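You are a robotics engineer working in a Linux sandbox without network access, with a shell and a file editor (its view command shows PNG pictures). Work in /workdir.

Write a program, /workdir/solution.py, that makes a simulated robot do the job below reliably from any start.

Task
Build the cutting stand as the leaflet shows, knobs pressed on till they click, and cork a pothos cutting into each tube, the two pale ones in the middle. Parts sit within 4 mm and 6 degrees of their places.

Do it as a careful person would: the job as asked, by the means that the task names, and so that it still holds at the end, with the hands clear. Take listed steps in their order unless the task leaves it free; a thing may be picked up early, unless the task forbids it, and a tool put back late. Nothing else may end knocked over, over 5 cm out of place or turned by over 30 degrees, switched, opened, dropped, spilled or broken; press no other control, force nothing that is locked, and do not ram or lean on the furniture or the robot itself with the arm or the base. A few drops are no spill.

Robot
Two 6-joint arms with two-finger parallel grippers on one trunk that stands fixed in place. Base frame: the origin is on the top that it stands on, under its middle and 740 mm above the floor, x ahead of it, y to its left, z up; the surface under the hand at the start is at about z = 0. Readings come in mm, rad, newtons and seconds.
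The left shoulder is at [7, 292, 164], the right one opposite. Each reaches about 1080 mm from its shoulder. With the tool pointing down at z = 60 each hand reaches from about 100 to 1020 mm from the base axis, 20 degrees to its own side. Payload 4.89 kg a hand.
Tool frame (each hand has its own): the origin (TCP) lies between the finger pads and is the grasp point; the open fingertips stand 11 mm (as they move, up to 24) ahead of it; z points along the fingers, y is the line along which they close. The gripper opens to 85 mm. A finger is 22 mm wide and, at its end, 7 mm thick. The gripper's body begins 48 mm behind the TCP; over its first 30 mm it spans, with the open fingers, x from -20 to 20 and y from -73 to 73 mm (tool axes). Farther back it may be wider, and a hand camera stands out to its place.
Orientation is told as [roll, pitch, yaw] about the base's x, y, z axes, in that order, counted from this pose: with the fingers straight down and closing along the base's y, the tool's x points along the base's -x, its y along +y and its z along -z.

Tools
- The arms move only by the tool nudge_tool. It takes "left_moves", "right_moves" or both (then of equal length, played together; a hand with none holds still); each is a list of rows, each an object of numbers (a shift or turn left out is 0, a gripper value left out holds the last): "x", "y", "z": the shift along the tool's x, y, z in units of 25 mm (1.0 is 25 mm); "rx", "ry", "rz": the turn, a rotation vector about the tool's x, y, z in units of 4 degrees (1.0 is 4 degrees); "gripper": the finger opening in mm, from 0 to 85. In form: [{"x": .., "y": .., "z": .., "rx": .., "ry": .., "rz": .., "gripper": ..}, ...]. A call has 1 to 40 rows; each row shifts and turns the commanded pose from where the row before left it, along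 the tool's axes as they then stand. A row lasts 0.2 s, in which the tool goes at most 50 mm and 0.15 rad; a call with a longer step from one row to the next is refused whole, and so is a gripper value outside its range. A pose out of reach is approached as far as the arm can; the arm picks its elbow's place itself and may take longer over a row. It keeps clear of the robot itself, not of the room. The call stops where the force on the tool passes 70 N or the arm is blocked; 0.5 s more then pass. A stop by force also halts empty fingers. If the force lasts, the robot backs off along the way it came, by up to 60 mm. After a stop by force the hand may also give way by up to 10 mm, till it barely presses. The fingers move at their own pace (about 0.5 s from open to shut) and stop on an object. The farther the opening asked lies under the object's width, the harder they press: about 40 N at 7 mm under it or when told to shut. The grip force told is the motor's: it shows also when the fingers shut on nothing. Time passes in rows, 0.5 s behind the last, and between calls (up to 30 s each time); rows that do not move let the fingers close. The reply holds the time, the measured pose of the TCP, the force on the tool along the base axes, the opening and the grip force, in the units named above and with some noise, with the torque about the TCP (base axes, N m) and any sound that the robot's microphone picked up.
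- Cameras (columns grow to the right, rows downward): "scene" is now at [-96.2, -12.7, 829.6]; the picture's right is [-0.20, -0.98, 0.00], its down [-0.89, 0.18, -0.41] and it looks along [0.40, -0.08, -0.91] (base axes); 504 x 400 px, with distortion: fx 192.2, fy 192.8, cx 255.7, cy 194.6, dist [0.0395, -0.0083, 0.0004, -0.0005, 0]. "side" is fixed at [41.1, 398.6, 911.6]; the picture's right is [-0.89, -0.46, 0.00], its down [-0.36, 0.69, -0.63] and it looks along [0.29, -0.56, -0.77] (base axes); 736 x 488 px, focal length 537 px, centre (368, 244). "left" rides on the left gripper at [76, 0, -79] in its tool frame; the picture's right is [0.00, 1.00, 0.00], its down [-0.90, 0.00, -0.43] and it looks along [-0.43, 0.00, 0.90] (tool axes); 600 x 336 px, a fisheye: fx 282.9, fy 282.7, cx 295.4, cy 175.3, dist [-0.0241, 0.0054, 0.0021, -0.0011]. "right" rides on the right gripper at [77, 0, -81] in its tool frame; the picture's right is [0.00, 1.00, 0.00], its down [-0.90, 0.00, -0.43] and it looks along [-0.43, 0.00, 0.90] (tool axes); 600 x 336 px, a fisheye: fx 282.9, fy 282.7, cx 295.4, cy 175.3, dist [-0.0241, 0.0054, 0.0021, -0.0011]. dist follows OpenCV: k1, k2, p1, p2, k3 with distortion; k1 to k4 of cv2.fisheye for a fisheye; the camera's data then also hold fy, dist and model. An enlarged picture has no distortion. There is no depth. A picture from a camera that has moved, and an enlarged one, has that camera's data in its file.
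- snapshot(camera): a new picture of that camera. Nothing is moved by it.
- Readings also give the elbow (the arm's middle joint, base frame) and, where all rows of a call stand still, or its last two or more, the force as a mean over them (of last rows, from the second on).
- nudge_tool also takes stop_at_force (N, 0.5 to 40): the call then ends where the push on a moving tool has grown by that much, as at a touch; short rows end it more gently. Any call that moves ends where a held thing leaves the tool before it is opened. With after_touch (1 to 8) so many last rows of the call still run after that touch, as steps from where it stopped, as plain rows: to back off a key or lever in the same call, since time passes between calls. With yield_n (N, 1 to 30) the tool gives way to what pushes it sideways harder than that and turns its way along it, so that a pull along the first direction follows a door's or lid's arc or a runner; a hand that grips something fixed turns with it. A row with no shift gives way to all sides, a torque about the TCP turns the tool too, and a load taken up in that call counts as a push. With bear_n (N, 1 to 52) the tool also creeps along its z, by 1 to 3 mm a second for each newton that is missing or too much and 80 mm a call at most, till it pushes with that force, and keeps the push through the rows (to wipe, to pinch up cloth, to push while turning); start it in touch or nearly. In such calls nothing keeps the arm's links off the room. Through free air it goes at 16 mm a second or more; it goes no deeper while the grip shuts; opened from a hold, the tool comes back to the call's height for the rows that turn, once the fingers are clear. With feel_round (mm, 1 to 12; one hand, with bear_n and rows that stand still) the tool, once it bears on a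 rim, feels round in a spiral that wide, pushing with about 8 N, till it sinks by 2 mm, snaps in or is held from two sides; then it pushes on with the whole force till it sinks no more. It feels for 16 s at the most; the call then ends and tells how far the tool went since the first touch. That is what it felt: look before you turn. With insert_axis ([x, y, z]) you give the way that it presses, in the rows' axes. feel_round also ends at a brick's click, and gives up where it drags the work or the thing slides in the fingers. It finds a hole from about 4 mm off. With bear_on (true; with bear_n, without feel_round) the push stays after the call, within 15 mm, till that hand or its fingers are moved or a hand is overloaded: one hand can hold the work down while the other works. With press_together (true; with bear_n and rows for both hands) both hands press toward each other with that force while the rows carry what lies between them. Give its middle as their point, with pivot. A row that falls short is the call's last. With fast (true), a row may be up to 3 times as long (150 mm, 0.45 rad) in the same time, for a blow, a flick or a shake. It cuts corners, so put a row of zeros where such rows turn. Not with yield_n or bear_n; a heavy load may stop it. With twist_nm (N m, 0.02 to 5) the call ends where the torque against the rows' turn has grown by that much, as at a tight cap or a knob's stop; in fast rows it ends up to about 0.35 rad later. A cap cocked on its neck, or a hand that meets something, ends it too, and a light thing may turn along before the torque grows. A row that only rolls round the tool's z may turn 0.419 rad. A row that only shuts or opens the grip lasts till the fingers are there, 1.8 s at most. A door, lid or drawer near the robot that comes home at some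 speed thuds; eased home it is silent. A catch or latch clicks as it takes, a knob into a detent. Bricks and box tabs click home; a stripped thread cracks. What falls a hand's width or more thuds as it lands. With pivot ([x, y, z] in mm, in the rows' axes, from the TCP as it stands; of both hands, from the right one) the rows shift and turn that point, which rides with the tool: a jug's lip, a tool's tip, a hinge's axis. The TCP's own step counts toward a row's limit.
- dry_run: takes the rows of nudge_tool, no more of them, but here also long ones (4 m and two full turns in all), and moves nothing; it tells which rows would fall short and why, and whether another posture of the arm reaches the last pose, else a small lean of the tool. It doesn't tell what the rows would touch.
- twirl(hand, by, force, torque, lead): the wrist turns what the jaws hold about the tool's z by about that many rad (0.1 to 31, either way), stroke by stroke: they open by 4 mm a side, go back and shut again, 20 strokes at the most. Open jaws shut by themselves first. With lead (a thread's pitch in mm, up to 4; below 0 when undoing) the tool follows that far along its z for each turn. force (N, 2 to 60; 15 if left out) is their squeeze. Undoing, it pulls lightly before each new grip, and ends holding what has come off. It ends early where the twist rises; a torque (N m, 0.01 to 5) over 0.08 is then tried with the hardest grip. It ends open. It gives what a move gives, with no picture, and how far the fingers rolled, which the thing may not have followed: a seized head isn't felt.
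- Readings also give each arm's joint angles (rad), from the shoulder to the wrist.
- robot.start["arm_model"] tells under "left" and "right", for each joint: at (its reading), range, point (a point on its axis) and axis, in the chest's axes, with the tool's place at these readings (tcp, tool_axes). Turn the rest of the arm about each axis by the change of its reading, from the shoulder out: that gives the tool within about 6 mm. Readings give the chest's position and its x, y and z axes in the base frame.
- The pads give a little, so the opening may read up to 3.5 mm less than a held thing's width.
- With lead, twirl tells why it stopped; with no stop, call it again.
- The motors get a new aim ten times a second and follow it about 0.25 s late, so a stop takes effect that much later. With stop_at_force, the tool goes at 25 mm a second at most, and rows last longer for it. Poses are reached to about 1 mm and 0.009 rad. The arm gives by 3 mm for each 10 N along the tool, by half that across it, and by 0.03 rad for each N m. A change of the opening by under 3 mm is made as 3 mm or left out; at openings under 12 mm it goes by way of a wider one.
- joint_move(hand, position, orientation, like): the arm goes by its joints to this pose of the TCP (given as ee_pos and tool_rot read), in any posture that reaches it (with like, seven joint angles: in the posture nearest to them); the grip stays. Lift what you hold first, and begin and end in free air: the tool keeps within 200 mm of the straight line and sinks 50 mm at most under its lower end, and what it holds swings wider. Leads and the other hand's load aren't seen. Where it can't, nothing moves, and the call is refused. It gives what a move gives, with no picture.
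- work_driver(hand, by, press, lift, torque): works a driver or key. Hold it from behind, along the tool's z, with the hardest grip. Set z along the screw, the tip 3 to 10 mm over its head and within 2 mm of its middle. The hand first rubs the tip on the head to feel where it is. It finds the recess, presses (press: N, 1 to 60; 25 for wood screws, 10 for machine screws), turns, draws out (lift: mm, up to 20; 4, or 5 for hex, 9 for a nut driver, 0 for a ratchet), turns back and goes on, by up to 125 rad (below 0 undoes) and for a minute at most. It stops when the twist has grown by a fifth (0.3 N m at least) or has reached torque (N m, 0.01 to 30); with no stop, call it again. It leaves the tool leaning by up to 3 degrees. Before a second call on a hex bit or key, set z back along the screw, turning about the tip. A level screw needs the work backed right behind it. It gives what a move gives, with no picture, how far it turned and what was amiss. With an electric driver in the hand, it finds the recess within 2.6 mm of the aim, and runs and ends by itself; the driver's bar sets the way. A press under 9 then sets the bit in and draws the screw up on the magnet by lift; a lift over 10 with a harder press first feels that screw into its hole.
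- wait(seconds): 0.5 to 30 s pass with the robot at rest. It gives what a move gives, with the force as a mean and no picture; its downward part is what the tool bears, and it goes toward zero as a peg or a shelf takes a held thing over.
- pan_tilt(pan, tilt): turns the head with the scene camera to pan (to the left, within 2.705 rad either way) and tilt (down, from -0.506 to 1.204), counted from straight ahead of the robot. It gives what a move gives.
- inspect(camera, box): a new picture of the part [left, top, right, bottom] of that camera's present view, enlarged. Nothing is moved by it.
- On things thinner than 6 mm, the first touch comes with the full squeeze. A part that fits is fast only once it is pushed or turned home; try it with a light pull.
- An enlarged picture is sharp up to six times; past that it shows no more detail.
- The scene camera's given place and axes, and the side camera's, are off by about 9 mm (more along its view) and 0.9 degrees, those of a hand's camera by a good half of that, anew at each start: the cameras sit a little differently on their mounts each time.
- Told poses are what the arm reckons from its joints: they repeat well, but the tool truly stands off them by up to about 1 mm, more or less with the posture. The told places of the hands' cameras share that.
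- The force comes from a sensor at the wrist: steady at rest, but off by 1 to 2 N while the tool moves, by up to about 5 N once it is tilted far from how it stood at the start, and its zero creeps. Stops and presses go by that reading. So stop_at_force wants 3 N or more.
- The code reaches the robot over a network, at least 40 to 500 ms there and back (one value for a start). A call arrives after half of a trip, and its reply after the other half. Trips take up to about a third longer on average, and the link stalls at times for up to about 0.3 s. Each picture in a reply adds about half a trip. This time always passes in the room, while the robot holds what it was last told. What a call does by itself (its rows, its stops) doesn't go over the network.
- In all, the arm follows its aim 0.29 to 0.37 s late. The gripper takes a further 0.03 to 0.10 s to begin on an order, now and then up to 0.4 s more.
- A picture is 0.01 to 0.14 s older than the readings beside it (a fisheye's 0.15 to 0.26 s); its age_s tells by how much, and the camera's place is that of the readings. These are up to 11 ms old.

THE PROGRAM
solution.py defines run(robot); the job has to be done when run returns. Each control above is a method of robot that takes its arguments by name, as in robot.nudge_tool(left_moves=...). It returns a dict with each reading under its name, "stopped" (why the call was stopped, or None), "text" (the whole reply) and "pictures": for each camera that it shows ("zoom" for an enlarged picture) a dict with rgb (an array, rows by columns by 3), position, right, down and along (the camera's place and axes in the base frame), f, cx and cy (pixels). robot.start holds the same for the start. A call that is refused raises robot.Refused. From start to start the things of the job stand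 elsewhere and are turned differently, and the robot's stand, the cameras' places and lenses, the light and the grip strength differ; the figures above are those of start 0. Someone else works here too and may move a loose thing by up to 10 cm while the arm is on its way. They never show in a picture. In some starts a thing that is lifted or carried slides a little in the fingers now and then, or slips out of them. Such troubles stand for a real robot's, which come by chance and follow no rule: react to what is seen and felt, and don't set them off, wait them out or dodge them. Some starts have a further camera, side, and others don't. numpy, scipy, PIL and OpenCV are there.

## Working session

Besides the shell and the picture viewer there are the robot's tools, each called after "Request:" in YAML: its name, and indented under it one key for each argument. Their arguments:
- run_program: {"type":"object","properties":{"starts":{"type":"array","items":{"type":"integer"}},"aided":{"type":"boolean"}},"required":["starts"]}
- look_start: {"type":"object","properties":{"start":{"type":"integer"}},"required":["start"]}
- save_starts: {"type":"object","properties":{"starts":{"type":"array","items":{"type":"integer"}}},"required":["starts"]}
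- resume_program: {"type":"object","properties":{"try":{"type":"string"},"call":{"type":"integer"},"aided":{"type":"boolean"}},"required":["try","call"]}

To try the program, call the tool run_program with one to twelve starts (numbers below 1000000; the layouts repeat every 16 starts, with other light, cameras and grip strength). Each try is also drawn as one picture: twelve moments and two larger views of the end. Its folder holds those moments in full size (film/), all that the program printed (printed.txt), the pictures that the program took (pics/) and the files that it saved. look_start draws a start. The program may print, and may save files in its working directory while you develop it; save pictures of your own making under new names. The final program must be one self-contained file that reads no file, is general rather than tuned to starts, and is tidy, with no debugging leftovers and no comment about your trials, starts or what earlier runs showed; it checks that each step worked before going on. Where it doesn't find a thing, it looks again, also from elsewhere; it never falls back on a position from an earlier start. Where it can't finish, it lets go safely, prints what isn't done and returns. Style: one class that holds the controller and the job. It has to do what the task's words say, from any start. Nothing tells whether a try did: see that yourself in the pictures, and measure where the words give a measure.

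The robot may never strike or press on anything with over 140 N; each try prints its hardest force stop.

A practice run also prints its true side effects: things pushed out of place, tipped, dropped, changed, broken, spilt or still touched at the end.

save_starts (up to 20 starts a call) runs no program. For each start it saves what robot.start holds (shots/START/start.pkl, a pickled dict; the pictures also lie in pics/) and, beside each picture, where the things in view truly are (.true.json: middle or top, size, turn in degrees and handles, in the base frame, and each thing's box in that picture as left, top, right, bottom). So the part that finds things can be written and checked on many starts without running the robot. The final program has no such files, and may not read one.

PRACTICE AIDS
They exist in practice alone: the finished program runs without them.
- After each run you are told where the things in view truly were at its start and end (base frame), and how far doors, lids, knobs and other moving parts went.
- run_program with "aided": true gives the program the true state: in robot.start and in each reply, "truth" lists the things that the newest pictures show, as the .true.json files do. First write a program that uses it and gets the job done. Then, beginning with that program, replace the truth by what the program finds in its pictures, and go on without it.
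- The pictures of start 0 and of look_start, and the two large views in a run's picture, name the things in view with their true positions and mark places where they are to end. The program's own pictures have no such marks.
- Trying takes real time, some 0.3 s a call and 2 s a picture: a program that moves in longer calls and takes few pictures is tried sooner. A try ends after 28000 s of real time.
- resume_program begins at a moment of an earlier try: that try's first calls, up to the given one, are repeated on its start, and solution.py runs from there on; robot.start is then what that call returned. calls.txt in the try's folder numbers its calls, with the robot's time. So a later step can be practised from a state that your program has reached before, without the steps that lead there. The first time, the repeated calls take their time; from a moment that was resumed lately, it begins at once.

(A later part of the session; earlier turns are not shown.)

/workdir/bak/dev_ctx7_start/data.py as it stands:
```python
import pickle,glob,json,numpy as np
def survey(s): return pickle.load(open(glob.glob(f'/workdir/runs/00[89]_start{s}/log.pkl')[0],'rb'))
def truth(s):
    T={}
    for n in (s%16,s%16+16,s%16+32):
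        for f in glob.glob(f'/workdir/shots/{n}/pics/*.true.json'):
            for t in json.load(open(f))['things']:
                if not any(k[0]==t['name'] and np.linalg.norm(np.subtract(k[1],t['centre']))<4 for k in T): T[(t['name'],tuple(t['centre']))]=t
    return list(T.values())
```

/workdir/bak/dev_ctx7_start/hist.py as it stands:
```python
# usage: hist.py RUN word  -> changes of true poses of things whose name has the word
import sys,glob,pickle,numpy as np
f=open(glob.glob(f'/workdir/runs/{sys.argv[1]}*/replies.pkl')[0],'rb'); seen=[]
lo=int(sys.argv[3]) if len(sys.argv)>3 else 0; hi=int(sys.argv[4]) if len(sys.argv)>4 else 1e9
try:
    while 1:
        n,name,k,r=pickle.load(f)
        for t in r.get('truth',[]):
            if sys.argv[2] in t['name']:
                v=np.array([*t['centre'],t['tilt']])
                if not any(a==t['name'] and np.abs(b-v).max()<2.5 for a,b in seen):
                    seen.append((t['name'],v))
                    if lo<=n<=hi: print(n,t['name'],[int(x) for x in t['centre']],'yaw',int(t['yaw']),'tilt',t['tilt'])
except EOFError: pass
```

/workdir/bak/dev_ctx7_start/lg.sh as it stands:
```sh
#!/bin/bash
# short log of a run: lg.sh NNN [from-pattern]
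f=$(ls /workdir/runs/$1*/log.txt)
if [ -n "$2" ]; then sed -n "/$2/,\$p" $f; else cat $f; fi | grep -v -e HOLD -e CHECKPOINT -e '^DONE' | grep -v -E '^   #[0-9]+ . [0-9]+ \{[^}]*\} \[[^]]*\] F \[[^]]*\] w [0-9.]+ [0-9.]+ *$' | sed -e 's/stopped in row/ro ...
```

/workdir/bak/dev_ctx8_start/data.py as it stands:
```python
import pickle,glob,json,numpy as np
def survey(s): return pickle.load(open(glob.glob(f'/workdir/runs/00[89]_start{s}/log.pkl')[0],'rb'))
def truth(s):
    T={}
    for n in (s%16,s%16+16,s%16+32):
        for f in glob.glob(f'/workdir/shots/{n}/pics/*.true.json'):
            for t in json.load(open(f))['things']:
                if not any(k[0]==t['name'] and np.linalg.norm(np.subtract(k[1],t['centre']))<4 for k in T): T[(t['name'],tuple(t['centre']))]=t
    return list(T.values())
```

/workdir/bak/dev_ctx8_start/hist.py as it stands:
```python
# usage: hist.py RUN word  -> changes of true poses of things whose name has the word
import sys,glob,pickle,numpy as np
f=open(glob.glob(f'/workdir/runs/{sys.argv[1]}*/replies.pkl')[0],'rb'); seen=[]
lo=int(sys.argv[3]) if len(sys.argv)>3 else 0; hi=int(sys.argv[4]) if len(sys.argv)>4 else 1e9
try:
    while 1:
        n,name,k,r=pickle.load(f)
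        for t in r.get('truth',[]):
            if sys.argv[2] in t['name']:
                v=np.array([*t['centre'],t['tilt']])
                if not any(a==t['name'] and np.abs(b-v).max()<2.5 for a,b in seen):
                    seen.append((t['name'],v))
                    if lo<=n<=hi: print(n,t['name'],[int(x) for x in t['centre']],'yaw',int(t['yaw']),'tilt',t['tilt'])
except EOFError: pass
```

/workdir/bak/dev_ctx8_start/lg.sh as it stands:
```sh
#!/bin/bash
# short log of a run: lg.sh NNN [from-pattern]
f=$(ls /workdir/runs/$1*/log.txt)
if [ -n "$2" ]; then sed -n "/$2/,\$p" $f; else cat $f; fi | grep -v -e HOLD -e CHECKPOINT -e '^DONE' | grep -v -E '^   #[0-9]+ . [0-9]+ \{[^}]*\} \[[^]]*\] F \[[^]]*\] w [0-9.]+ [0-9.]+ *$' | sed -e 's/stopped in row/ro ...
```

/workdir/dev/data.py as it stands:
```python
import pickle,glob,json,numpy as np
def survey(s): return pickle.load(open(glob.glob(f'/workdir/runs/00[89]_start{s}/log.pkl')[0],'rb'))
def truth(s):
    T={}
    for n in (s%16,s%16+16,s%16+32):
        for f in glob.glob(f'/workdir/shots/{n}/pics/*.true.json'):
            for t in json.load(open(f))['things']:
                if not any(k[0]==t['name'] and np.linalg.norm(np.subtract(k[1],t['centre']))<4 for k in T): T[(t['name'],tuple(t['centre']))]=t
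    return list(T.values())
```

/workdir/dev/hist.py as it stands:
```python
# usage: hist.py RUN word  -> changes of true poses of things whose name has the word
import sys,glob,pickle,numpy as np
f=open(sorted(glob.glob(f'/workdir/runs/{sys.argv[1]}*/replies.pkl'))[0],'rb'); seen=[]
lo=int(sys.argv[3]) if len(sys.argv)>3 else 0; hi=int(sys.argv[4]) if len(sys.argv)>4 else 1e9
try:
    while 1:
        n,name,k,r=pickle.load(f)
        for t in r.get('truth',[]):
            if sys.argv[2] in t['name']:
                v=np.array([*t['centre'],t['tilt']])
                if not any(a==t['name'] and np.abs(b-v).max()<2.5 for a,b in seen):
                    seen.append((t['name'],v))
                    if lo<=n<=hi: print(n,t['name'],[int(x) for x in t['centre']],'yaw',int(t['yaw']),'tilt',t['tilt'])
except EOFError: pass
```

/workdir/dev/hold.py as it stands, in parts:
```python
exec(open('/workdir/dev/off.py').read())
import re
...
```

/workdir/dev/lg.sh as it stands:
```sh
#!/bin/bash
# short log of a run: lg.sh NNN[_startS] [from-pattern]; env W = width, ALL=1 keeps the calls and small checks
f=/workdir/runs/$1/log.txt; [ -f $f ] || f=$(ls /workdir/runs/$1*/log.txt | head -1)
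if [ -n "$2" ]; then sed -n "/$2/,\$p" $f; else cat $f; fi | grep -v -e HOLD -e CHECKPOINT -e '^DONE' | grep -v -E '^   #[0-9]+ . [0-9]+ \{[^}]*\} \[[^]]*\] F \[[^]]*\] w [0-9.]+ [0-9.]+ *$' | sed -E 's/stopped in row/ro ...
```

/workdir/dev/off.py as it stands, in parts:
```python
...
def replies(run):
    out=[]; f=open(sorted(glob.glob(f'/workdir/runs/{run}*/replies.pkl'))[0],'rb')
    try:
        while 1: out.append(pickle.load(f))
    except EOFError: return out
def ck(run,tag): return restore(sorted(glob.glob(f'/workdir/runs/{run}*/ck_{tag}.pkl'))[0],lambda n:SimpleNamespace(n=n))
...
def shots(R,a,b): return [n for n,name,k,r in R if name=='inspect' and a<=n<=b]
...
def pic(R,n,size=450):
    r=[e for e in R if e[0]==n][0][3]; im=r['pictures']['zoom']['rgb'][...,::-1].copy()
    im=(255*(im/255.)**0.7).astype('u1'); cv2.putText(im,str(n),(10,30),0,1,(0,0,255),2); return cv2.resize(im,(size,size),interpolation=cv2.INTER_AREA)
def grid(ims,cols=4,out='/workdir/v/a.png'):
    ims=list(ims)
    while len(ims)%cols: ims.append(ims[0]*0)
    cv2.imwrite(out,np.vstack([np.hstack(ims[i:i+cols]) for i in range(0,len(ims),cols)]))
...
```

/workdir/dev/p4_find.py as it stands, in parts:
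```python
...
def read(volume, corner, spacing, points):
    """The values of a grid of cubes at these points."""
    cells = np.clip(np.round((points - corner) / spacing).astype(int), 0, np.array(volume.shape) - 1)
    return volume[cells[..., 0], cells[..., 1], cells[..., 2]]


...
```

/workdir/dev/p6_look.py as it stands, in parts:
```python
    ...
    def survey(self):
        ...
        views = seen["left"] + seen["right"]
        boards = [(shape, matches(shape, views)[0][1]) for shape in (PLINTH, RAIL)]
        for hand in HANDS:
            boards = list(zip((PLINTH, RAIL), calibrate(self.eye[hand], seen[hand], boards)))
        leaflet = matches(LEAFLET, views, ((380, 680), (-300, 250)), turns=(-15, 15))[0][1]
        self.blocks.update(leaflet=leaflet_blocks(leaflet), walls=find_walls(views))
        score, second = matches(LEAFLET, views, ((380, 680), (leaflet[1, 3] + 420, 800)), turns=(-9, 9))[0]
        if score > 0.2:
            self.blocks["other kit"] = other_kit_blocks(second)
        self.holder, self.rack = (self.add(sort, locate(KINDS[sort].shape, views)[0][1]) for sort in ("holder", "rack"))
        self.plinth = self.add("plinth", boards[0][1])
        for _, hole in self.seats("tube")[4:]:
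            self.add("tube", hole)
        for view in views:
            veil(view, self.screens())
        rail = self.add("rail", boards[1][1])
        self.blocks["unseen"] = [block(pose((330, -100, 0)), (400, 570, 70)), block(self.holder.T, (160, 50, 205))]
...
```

Request:
run_program:
  starts: [1,3,8,12]
  aided: true

```text
start 1: the program ran to its end; ended at 1571 s after 593 calls; force stops 0; side effects: none; picture: runs/033_start1/film.png
truly, at the start (base frame, mm): stand plinth middle [360.0, -61.0, 14.0], turned -88.0 degrees; wooden upright middle [457.0, 76.0, 9.0], turned 94.0 degrees; wooden upright middle [458.0, -173.0, 9.0], turned -101.0 degrees; tube rail middle [229.0, -70.0, 8.0], turned -89.0 degrees; glass tube middle [209.0, 183.0, 79.0], turned 90.0 degrees; glass tube middle [265.0, 183.0, 79.0], turned 90.0 degrees; glass tube middle [321.0, 184.0, 79.0], turned 90.0 degrees; glass tube middle [377.0, 184.0, 79.0], turned 90.0 degrees; dark pothos cutting middle [303.0, -261.0, 15.0], turned 82.0 degrees; pale pothos cutting middle [224.0, -372.0, 19.0], turned 24.0 degrees; pale pothos cutting middle [456.0, -321.0, 101.0], turned -172.0 degrees; dark pothos cutting middle [568.0, -301.0, 14.0], turned -131.0 degrees; brass knob middle [101.0, 106.0, 12.0], turned 169.0 degrees; brass knob middle [156.0, 42.0, 12.0], turned 129.0 degrees; cutting stand leaflet middle [630.0, -38.0, 133.0], turned -90.0 degrees; spacer batten middle [496.0, 430.0, 10.0], turned -180.0 degrees
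truly, at the end (base frame, mm): stand plinth middle [360.0, -61.0, 14.0], turned -88.0 degrees; wooden upright middle [355.0, 94.0, 76.0], turned 92.0 degrees; wooden upright middle [364.0, -216.0, 76.0], turned -88.0 degrees; tube rail middle [360.0, -62.0, 121.0], turned -88.0 degrees; glass tube middle [363.0, -160.0, 83.0], turned 63.0 degrees; glass tube middle [360.0, -94.0, 83.0], turned 61.0 degrees; glass tube middle [358.0, -28.0, 83.0], turned 77.0 degrees; glass tube middle [357.0, 37.0, 83.0], turned 77.0 degrees; dark pothos cutting middle [364.0, -161.0, 159.0], turned 148.0 degrees; pale pothos cutting middle [355.0, -98.0, 154.0], turned -132.0 degrees; pale pothos cutting middle [361.0, -33.0, 154.0], turned -57.0 degrees; dark pothos cutting middle [357.0, 38.0, 159.0], turned 157.0 degrees; brass knob middle [364.0, -216.0, 140.0], turned 171.0 degrees; brass knob middle [355.0, 94.0, 140.0], turned 115.0 degrees

start 3: the program ran to its end; ended at 1158 s after 408 calls; force stops 0; side effects: none; picture: runs/033_start3/film.png
truly, at the start (base frame, mm): stand plinth middle [351.0, 20.0, 14.0], turned -80.0 degrees; wooden upright middle [495.0, 94.0, 9.0], turned 93.0 degrees; wooden upright middle [479.0, -93.0, 9.0], turned -93.0 degrees; tube rail middle [231.0, 27.0, 8.0], turned -89.0 degrees; glass tube middle [302.0, 292.0, 79.0], turned 107.0 degrees; glass tube middle [356.0, 309.0, 79.0], turned 107.0 degrees; glass tube middle [409.0, 325.0, 79.0], turned 107.0 degrees; glass tube middle [463.0, 342.0, 79.0], turned 107.0 degrees; dark pothos cutting middle [113.0, -241.0, 14.0], turned -83.0 degrees; pale pothos cutting middle [313.0, -220.0, 101.0], turned -175.0 degrees; pale pothos cutting middle [418.0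, -340.0, 12.0], turned 124.0 degrees; dark pothos cutting middle [118.0, -124.0, 14.0], turned 104.0 degrees; brass knob middle [179.0, 344.0, 12.0], turned -160.0 degrees; brass knob middle [131.0, 160.0, 12.0], turned 31.0 degrees; cutting holder middle [354.0, -220.0, 51.0], turned -90.0 degrees; cutting stand leaflet middle [634.0, 60.0, 133.0], turned -90.0 degrees
truly, at the end (base frame, mm): stand plinth middle [351.0, 20.0, 14.0], turned -80.0 degrees; wooden upright middle [323.0, 172.0, 76.0], turned 100.0 degrees; wooden upright middle [379.0, -133.0, 76.0], turned -80.0 degrees; tube rail middle [351.0, 20.0, 121.0], turned -79.0 degrees; glass tube middle [368.0, -77.0, 83.0], turned 56.0 degrees; glass tube middle [357.0, -12.0, 83.0], turned 56.0 degrees; glass tube middle [345.0, 53.0, 83.0], turned 70.0 degrees; glass tube middle [333.0, 117.0, 83.0], turned 71.0 degrees; dark pothos cutting middle [368.0, -77.0, 159.0], turned 147.0 degrees; pale pothos cutting middle [355.0, -17.0, 154.0], turned -109.0 degrees; pale pothos cutting middle [349.0, 49.0, 154.0], turned -53.0 degrees; dark pothos cutting middle [332.0, 117.0, 159.0], turned 156.0 degrees; brass knob middle [323.0, 172.0, 140.0], turned 178.0 degrees; brass knob middle [379.0, -133.0, 140.0], turned 26.0 degrees

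start 8: the program ran to its end; ended at 1310 s after 489 calls; force stops 0; side effects: none; picture: runs/033_start8/film.png
truly, at the start (base frame, mm): stand plinth middle [379.0, -82.0, 14.0], turned -90.0 degrees; wooden upright middle [481.0, 23.0, 9.0], turned 99.0 degrees; wooden upright middle [473.0, -133.0, 9.0], turned -37.0 degrees; tube rail middle [216.0, -67.0, 8.0], turned -89.0 degrees; glass tube middle [228.0, 232.0, 79.0], turned 76.0 degrees; glass tube middle [282.0, 218.0, 79.0], turned 76.0 degrees; glass tube middle [336.0, 204.0, 79.0], turned 76.0 degrees; glass tube middle [391.0, 190.0, 79.0], turned 76.0 degrees; dark pothos cutting middle [214.0, -256.0, 14.0], turned -105.0 degrees; pale pothos cutting middle [183.0, -204.0, 16.0], turned -71.0 degrees; pale pothos cutting middle [527.0, -217.0, 19.0], turned -8.0 degrees; dark pothos cutting middle [218.0, -166.0, 23.0], turned -100.0 degrees; brass knob middle [277.0, 5.0, 12.0], turned -34.0 degrees; brass knob middle [152.0, 294.0, 12.0], turned 142.0 degrees; cutting holder middle [340.0, -317.0, 51.0], turned -90.0 degrees; cutting stand leaflet middle [629.0, -32.0, 133.0], turned -89.0 degrees
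truly, at the end (base frame, mm): stand plinth middle [379.0, -82.0, 14.0], turned -90.0 degrees; wooden upright middle [380.0, -237.0, 76.0], turned -90.0 degrees; wooden upright middle [379.0, 73.0, 76.0], turned 90.0 degrees; tube rail middle [380.0, -82.0, 121.0], turned 90.0 degrees; glass tube middle [379.0, 18.0, 83.0], turned 46.0 degrees; glass tube middle [378.0, -48.0, 83.0], turned 45.0 degrees; glass tube middle [379.0, -115.0, 83.0], turned 45.0 degrees; glass tube middle [379.0, -181.0, 83.0], turned 45.0 degrees; dark pothos cutting middle [379.0, -181.0, 159.0], turned -36.0 degrees; pale pothos cutting middle [378.0, -43.0, 154.0], turned 94.0 degrees; pale pothos cutting middle [374.0, -118.0, 154.0], turned -151.0 degrees; dark pothos cutting middle [380.0, 17.0, 159.0], turned 156.0 degrees; brass knob middle [380.0, -237.0, 140.0], turned -48.0 degrees; brass knob middle [379.0, 73.0, 140.0], turned 128.0 degrees

start 12: the program ran to its end; ended at 943 s after 316 calls; force stops 0; side effects: none; picture: runs/033_start12/film.png
truly, at the start (base frame, mm): stand plinth middle [345.0, -43.0, 14.0], turned -95.0 degrees; wooden upright middle [468.0, 42.0, 9.0], turned 96.0 degrees; wooden upright middle [469.0, -172.0, 9.0], turned -64.0 degrees; tube rail middle [234.0, -68.0, 8.0], turned -90.0 degrees; glass tube middle [330.0, 212.0, 79.0], turned 90.0 degrees; glass tube middle [386.0, 212.0, 79.0], turned 90.0 degrees; glass tube middle [442.0, 212.0, 79.0], turned 90.0 degrees; glass tube middle [498.0, 211.0, 79.0], turned 90.0 degrees; dark pothos cutting middle [424.0, -253.0, 62.0], turned -161.0 degrees; pale pothos cutting middle [75.0, -183.0, 19.0], turned -28.0 degrees; pale pothos cutting middle [541.0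, -330.0, 19.0], turned -152.0 degrees; dark pothos cutting middle [345.0, -394.0, 69.0], turned -97.0 degrees; brass knob middle [64.0, 207.0, 12.0], turned 18.0 degrees; brass knob middle [158.0, 91.0, 12.0], turned -15.0 degrees; board stack leaflet middle [628.0, 510.0, 133.0], turned -90.0 degrees; cutting stand leaflet middle [639.0, -53.0, 133.0], turned -90.0 degrees
truly, at the end (base frame, mm): stand plinth middle [345.0, -43.0, 14.0], turned -95.0 degrees; wooden upright middle [359.0, 111.0, 76.0], turned 85.0 degrees; wooden upright middle [332.0, -198.0, 76.0], turned -95.0 degrees; tube rail middle [346.0, -44.0, 121.0], turned -95.0 degrees; glass tube middle [337.0, -142.0, 83.0], turned 55.0 degrees; glass tube middle [342.0, -76.0, 83.0], turned 55.0 degrees; glass tube middle [463.0, 183.0, 79.0], turned 83.0 degrees; glass tube middle [348.0, -11.0, 83.0], turned 55.0 degrees; dark pothos cutting middle [424.0, -253.0, 62.0], turned -161.0 degrees; pale pothos cutting middle [75.0, -183.0, 19.0], turned -28.0 degrees; pale pothos cutting middle [541.0, -330.0, 19.0], turned -152.0 degrees; dark pothos cutting middle [345.0, -394.0, 69.0], turned -97.0 degrees; brass knob middle [359.0, 111.0, 140.0], turned 42.0 degrees; brass knob middle [332.0, -198.0, 140.0], turned -21.0 degrees
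Not done: the tube, 99 mm from the plinth's middle.
Not done: the dark cutting, 99 mm from the plinth's middle.
Not done: the pale cutting, 33 mm from the plinth's middle.
Not done: the pale cutting, -33 mm from the plinth's middle.
Not done: the dark cutting, -99 mm from the plinth's middle.
```

```bash
cd /workdir; ALL=1 W=170 dev/lg.sh 033_start12 'STEP 7' | head -60; python3 dev/hist.py 033_start12 'tube holder'; python3 dev/hist.py 033_start12 'glass' 270 400
```

```text
STEP 7
 follow rack 1 (413.9 212.0 0.0|z 0.00 0.00 1.00) 0.92 [0.8 0.1]
 reach tube 5 left w 25 47 tilt 0 (441.9 211.8 157.0|z 0.00 0.00 -1.00) score 4.0 [ 0. 0. 60.]
 in place 0.96
 #229 l 5 {} [440.2, 212.3, 217.1] F [0.1, 0.5, 0.1] w 19.5 0.0 row 5 (left hand): the held thing left the tool; 
 FORGET tube 5 [440. 212. 0.]
 search tube [444. 137. 18.]
 discover tube [(0.51, '(450.5 516.3 72.4|z -0.05 -1.00 0.01)'), (0.43, '(498.9 212.0 44.2|z 0.00 0.00 1.00)'), (0.42, '(507.8 221.9 74.6|z -0.24 -0.16 0.96)'), (0.36, '(
 examine tube 25 (464.7 502.6 87.6|z -0.19 -0.96 -0.20) 0.34 [24.9 14.9]
 FORGET tube 25 [451. 516. 72.]
 discover tube [(0.22, '(576.1 384.9 72.6|z -0.48 0.66 0.57)'), (0.22, '(499.5 384.8 141.0|z -0.87 0.39 0.32)'), (0.2, '(548.4 390.1 120.6|z -0.92 0.00 0.39)'), (0.1, '(5
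 search tube [583. 470. 18.]
 discover tube [(0.33, '(523.3 104.6 -45.4|z 0.21 0.81 0.55)'), (0.32, '(487.0 146.2 25.8|z 0.08 0.55 0.83)'), (0.31, '(490.3 170.4 39.5|z 0.09 0.53 0.84)'), (0.28, '(494
 search tube [617. 368. 18.]
 discover tube [(0.45, '(452.5 117.2 115.7|z 0.44 0.78 0.44)'), (0.4, '(491.7 187.9 74.9|z 0.12 0.40 0.91)'), (0.34, '(550.3 229.8 -13.0|z -0.17 -0.97 0.17)'), (0.33, '(4
 search tube [-31. 355. 18.]
 discover tube [(0.22, '(130.9 479.2 133.5|z -0.14 -0.78 0.61)'), (0.2, '(300.2 444.0 150.7|z -1.00 -0.03 0.01)'), (0.17, '(320.5 491.1 113.4|z -1.00 -0.04 0.05)'), (0.16
 search tube [ -52. -440. 18.]
 search tube [-26. 478. 18.]
 search tube [591. 486. 18.]
 discover tube [(0.59, '(499.0 211.0 40.4|z 0.00 0.00 1.00)'), (0.55, '(535.2 619.0 62.6|z -0.02 0.98 -0.17)'), (0.48, '(538.8 725.4 54.8|z -0.01 -0.95 0.30)'), (0.44, '(
 follow rack 1 (413.7 211.5 0.0|z 0.00 0.00 1.00) 0.94 [0.5 0.2]
 reach tube 6 left w 25 47 tilt 0 (497.7 211.1 157.0|z 0.00 0.00 -1.00) score 4.0 [ 0. 0. 60.]
 in place 0.94
 track rail 7 0.93 [ 0.12 -0.1 -0.02]
 #292 l 27 {'stop_at_force': 8} [350.6, -12.5, 161.2] F [0.0, 1.0, -0.2] w 24.9 22.8 row 27 (left hand): FORCE
 left to go -0.5
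 #296 l 8 {'stop_at_force': 4} [348.1, -11.1, 179.1] F [0.0, 0.3, 1.7] w 13.2 0.0 row 8 (left hand): FORCE
 touch -0.2
STEP 8
 search tube [583. 470. 18.]
 discover tube [(0.88, '(519.2 289.1 -9.2|z 0.06 0.97 0.22)'), (0.49, '(433.5 182.5 40.6|z 0.01 0.22 0.98)'), (0.45, '(550.9 192.2 12.5|z -0.22 0.97 0.00)'), (0.36, '(553
 examine tube 27 (519.2 320.6 12.5|z 0.00 1.00 0.00) 0.65 [38.2 13.4]
 END 313 [1.0, 0.0, 0.005, 519.2195, -0.005, 0.0, 1.0, 320.6028, 0.0, -1.0, 0.0, 12.5]
 roundness [0.71 0.72]
 END 315 [1.0, 0.0, -0.005, 519.9441, -0.005, 0.0, -1.0, 465.601, 0.0, 1.0, 0.0, 12.5]
 roundness [0.74 0.67]
ASIDE tube 27 None
RAKE tube 27 None None None
ASIDE tube 27 None
RAKE tube 27 None None None
ASIDE tube 27 None
RAKE tube 27 None None None
ASIDE tube 27 None
RAKE tube 27 None None None
ASIDE tube 27 None
RAKE tube 27 None None None
ASIDE tube 27 None
RAKE tube 27 None None None
ASIDE tube 27 None
RAKE tube 27 None None None
ASIDE tube 27 None
RAKE tube 27 None None None
ASIDE tube 27 None
RAKE tube 27 None None None
ASIDE tube 27 None
RAKE tube 27 None None None
ASIDE tube 27 None
RAKE tube 27 None None None
ASIDE tube 27 None
12 tube holder [414, 212, 21] yaw -90 tilt 0
306 tube holder [415, 209, 22] yaw -91 tilt 2
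308 tube holder [432, 190, 21] yaw -96 tilt 0
288 glass tube [498, 211, 138] yaw 90 tilt 0
289 glass tube [350, -11, 215] yaw 55 tilt 0
291 glass tube [350, -11, 204] yaw 55 tilt 0
292 glass tube [349, -12, 83] yaw 55 tilt 1
306 glass tube [446, 203, 80] yaw 85 tilt 8
308 glass tube [463, 183, 79] yaw 83 tilt 6
```

```bash
cd /workdir; grep -h -B3 FORGET runs/02[3-7]*/log.txt runs/03[1-3]*/log.txt | grep -A1 'left the tool' | grep -v '^--' | sed -E 's/stopped in //; s/the commanded pose.*//; s/ +/ /g' | cut -c1-150; cat > /tmp/t.py <<'E'
exec(open('/workdir/dev/off.py').read())
R=replies('033_start12'); job=ck('033_start12','s6')
print([ (np.round(b[0][:3,3]),b[1]) for b in job.blocks.get('other kit',[])], np.round(job.blocks['leaflet'][0][0][:3,3]))
ns=shots(R,230,240)+shots(R,297,316); print(ns)
grid([pic(R,n,400) for n in ns][:12],4)
E
python3 /tmp/t.py
```

```text
 #163 l 5 {} [230.9, 9.2, 73.0] F [0.3, -0.3, -0.3] w 37.4 0.1 row 5 (left hand): the held thing left the tool; 
 #164 l 1 {} [230.9, 9.2, 73.1] F [0.4, -0.6, -0.2] w 37.4 0.1 
 #429 r 27 {} [497.4, -235.9, 238.5] F [-0.8, 1.3, 1.8] w 23.8 0.1 heard: thud, thud / row 13 (right hand): the held thing left the tool; 
 #430 r 1 {} [497.4, -235.9, 238.3] F [-0.8, 1.2, 1.2] w 23.8 0.1 
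 #371 r 1 {} [364.5, -425.5, 31.5] F [-0.1, 0.7, 0.4] w 26.9 7.9 row 1 (right hand): the held thing left the tool; 
 HOLD0 cutting 12 372 [0.3014, -0.0808, -0.9501, 13.5753, -0.2588, -0.9659, -0.0, -0.0, -0.9177, 0.2459, -0.312, 20.8642]
 #484 l 5 {} [260.2, -199.2, 179.2] F [1.5, -0.5, -2.0] w 23.0 0.0 row 4 (left hand): the held thing left the tool; 
 #485 l 1 {} [260.2, -199.2, 179.3] F [1.3, -0.8, -2.4] w 23.0 0.1 
 #134 r 5 {} [229.5, 8.3, 75.0] F [-0.6, 1.0, 0.1] w 37.4 0.0 row 5 (right hand): the held thing left the tool; 
 FORGET rail 7 [229. 8. 0.]
 #90 r 4 {} [448.7, -224.9, 41.5] F [1.2, -0.9, -0.9] w 27.9 0.0 row 3 (right hand): the held thing left the tool; 
 FORGET cutting 13 [ 449. -225. 0.]
 #242 r 5 {} [118.3, -100.8, 85.7] F [0.8, -0.3, -0.1] w 27.5 0.0 hardest press of base, trunk or arm so far: 77 N / stops so far: 1 / row 5 (right ha
 FORGET upright 8 [ 118. -101. 0.]
 #205 r 5 {} [455.4, -177.4, 75.1] F [0.6, -0.6, -0.3] w 28.0 0.1 row 5 (right hand): the held thing left the tool; 
 FORGET upright 8 [ 456. -177. 0.]
 #394 r 5 {} [153.5, 40.4, 80.5] F [-0.3, -0.4, -0.3] w 16.0 0.0 row 5 (right hand): the held thing left the tool; 
 FORGET knob 10 [154. 40. 0.]
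 #229 l 5 {} [440.2, 212.3, 217.1] F [0.1, 0.5, 0.1] w 19.5 0.0 row 5 (left hand): the held thing left the tool; 
 FORGET tube 5 [440. 212. 0.]
[(array([606., 516., 133.]), array([  1., 210., 153.])), (array([703., 516., 132.]), array([ 20.,  60., 132.])), (array([628., 516.,   0.]), array([ 95., 210.,   4.])), (array([358., 666.,   0.]), array([160., 330.,  22.])), (array([383., 816.,   0.]), array([150., 200., 130.]))] [618. -54. 133.]
[233, 235, 237, 239, 299, 301, 303, 305, 307, 309, 311, 313, 315]
```

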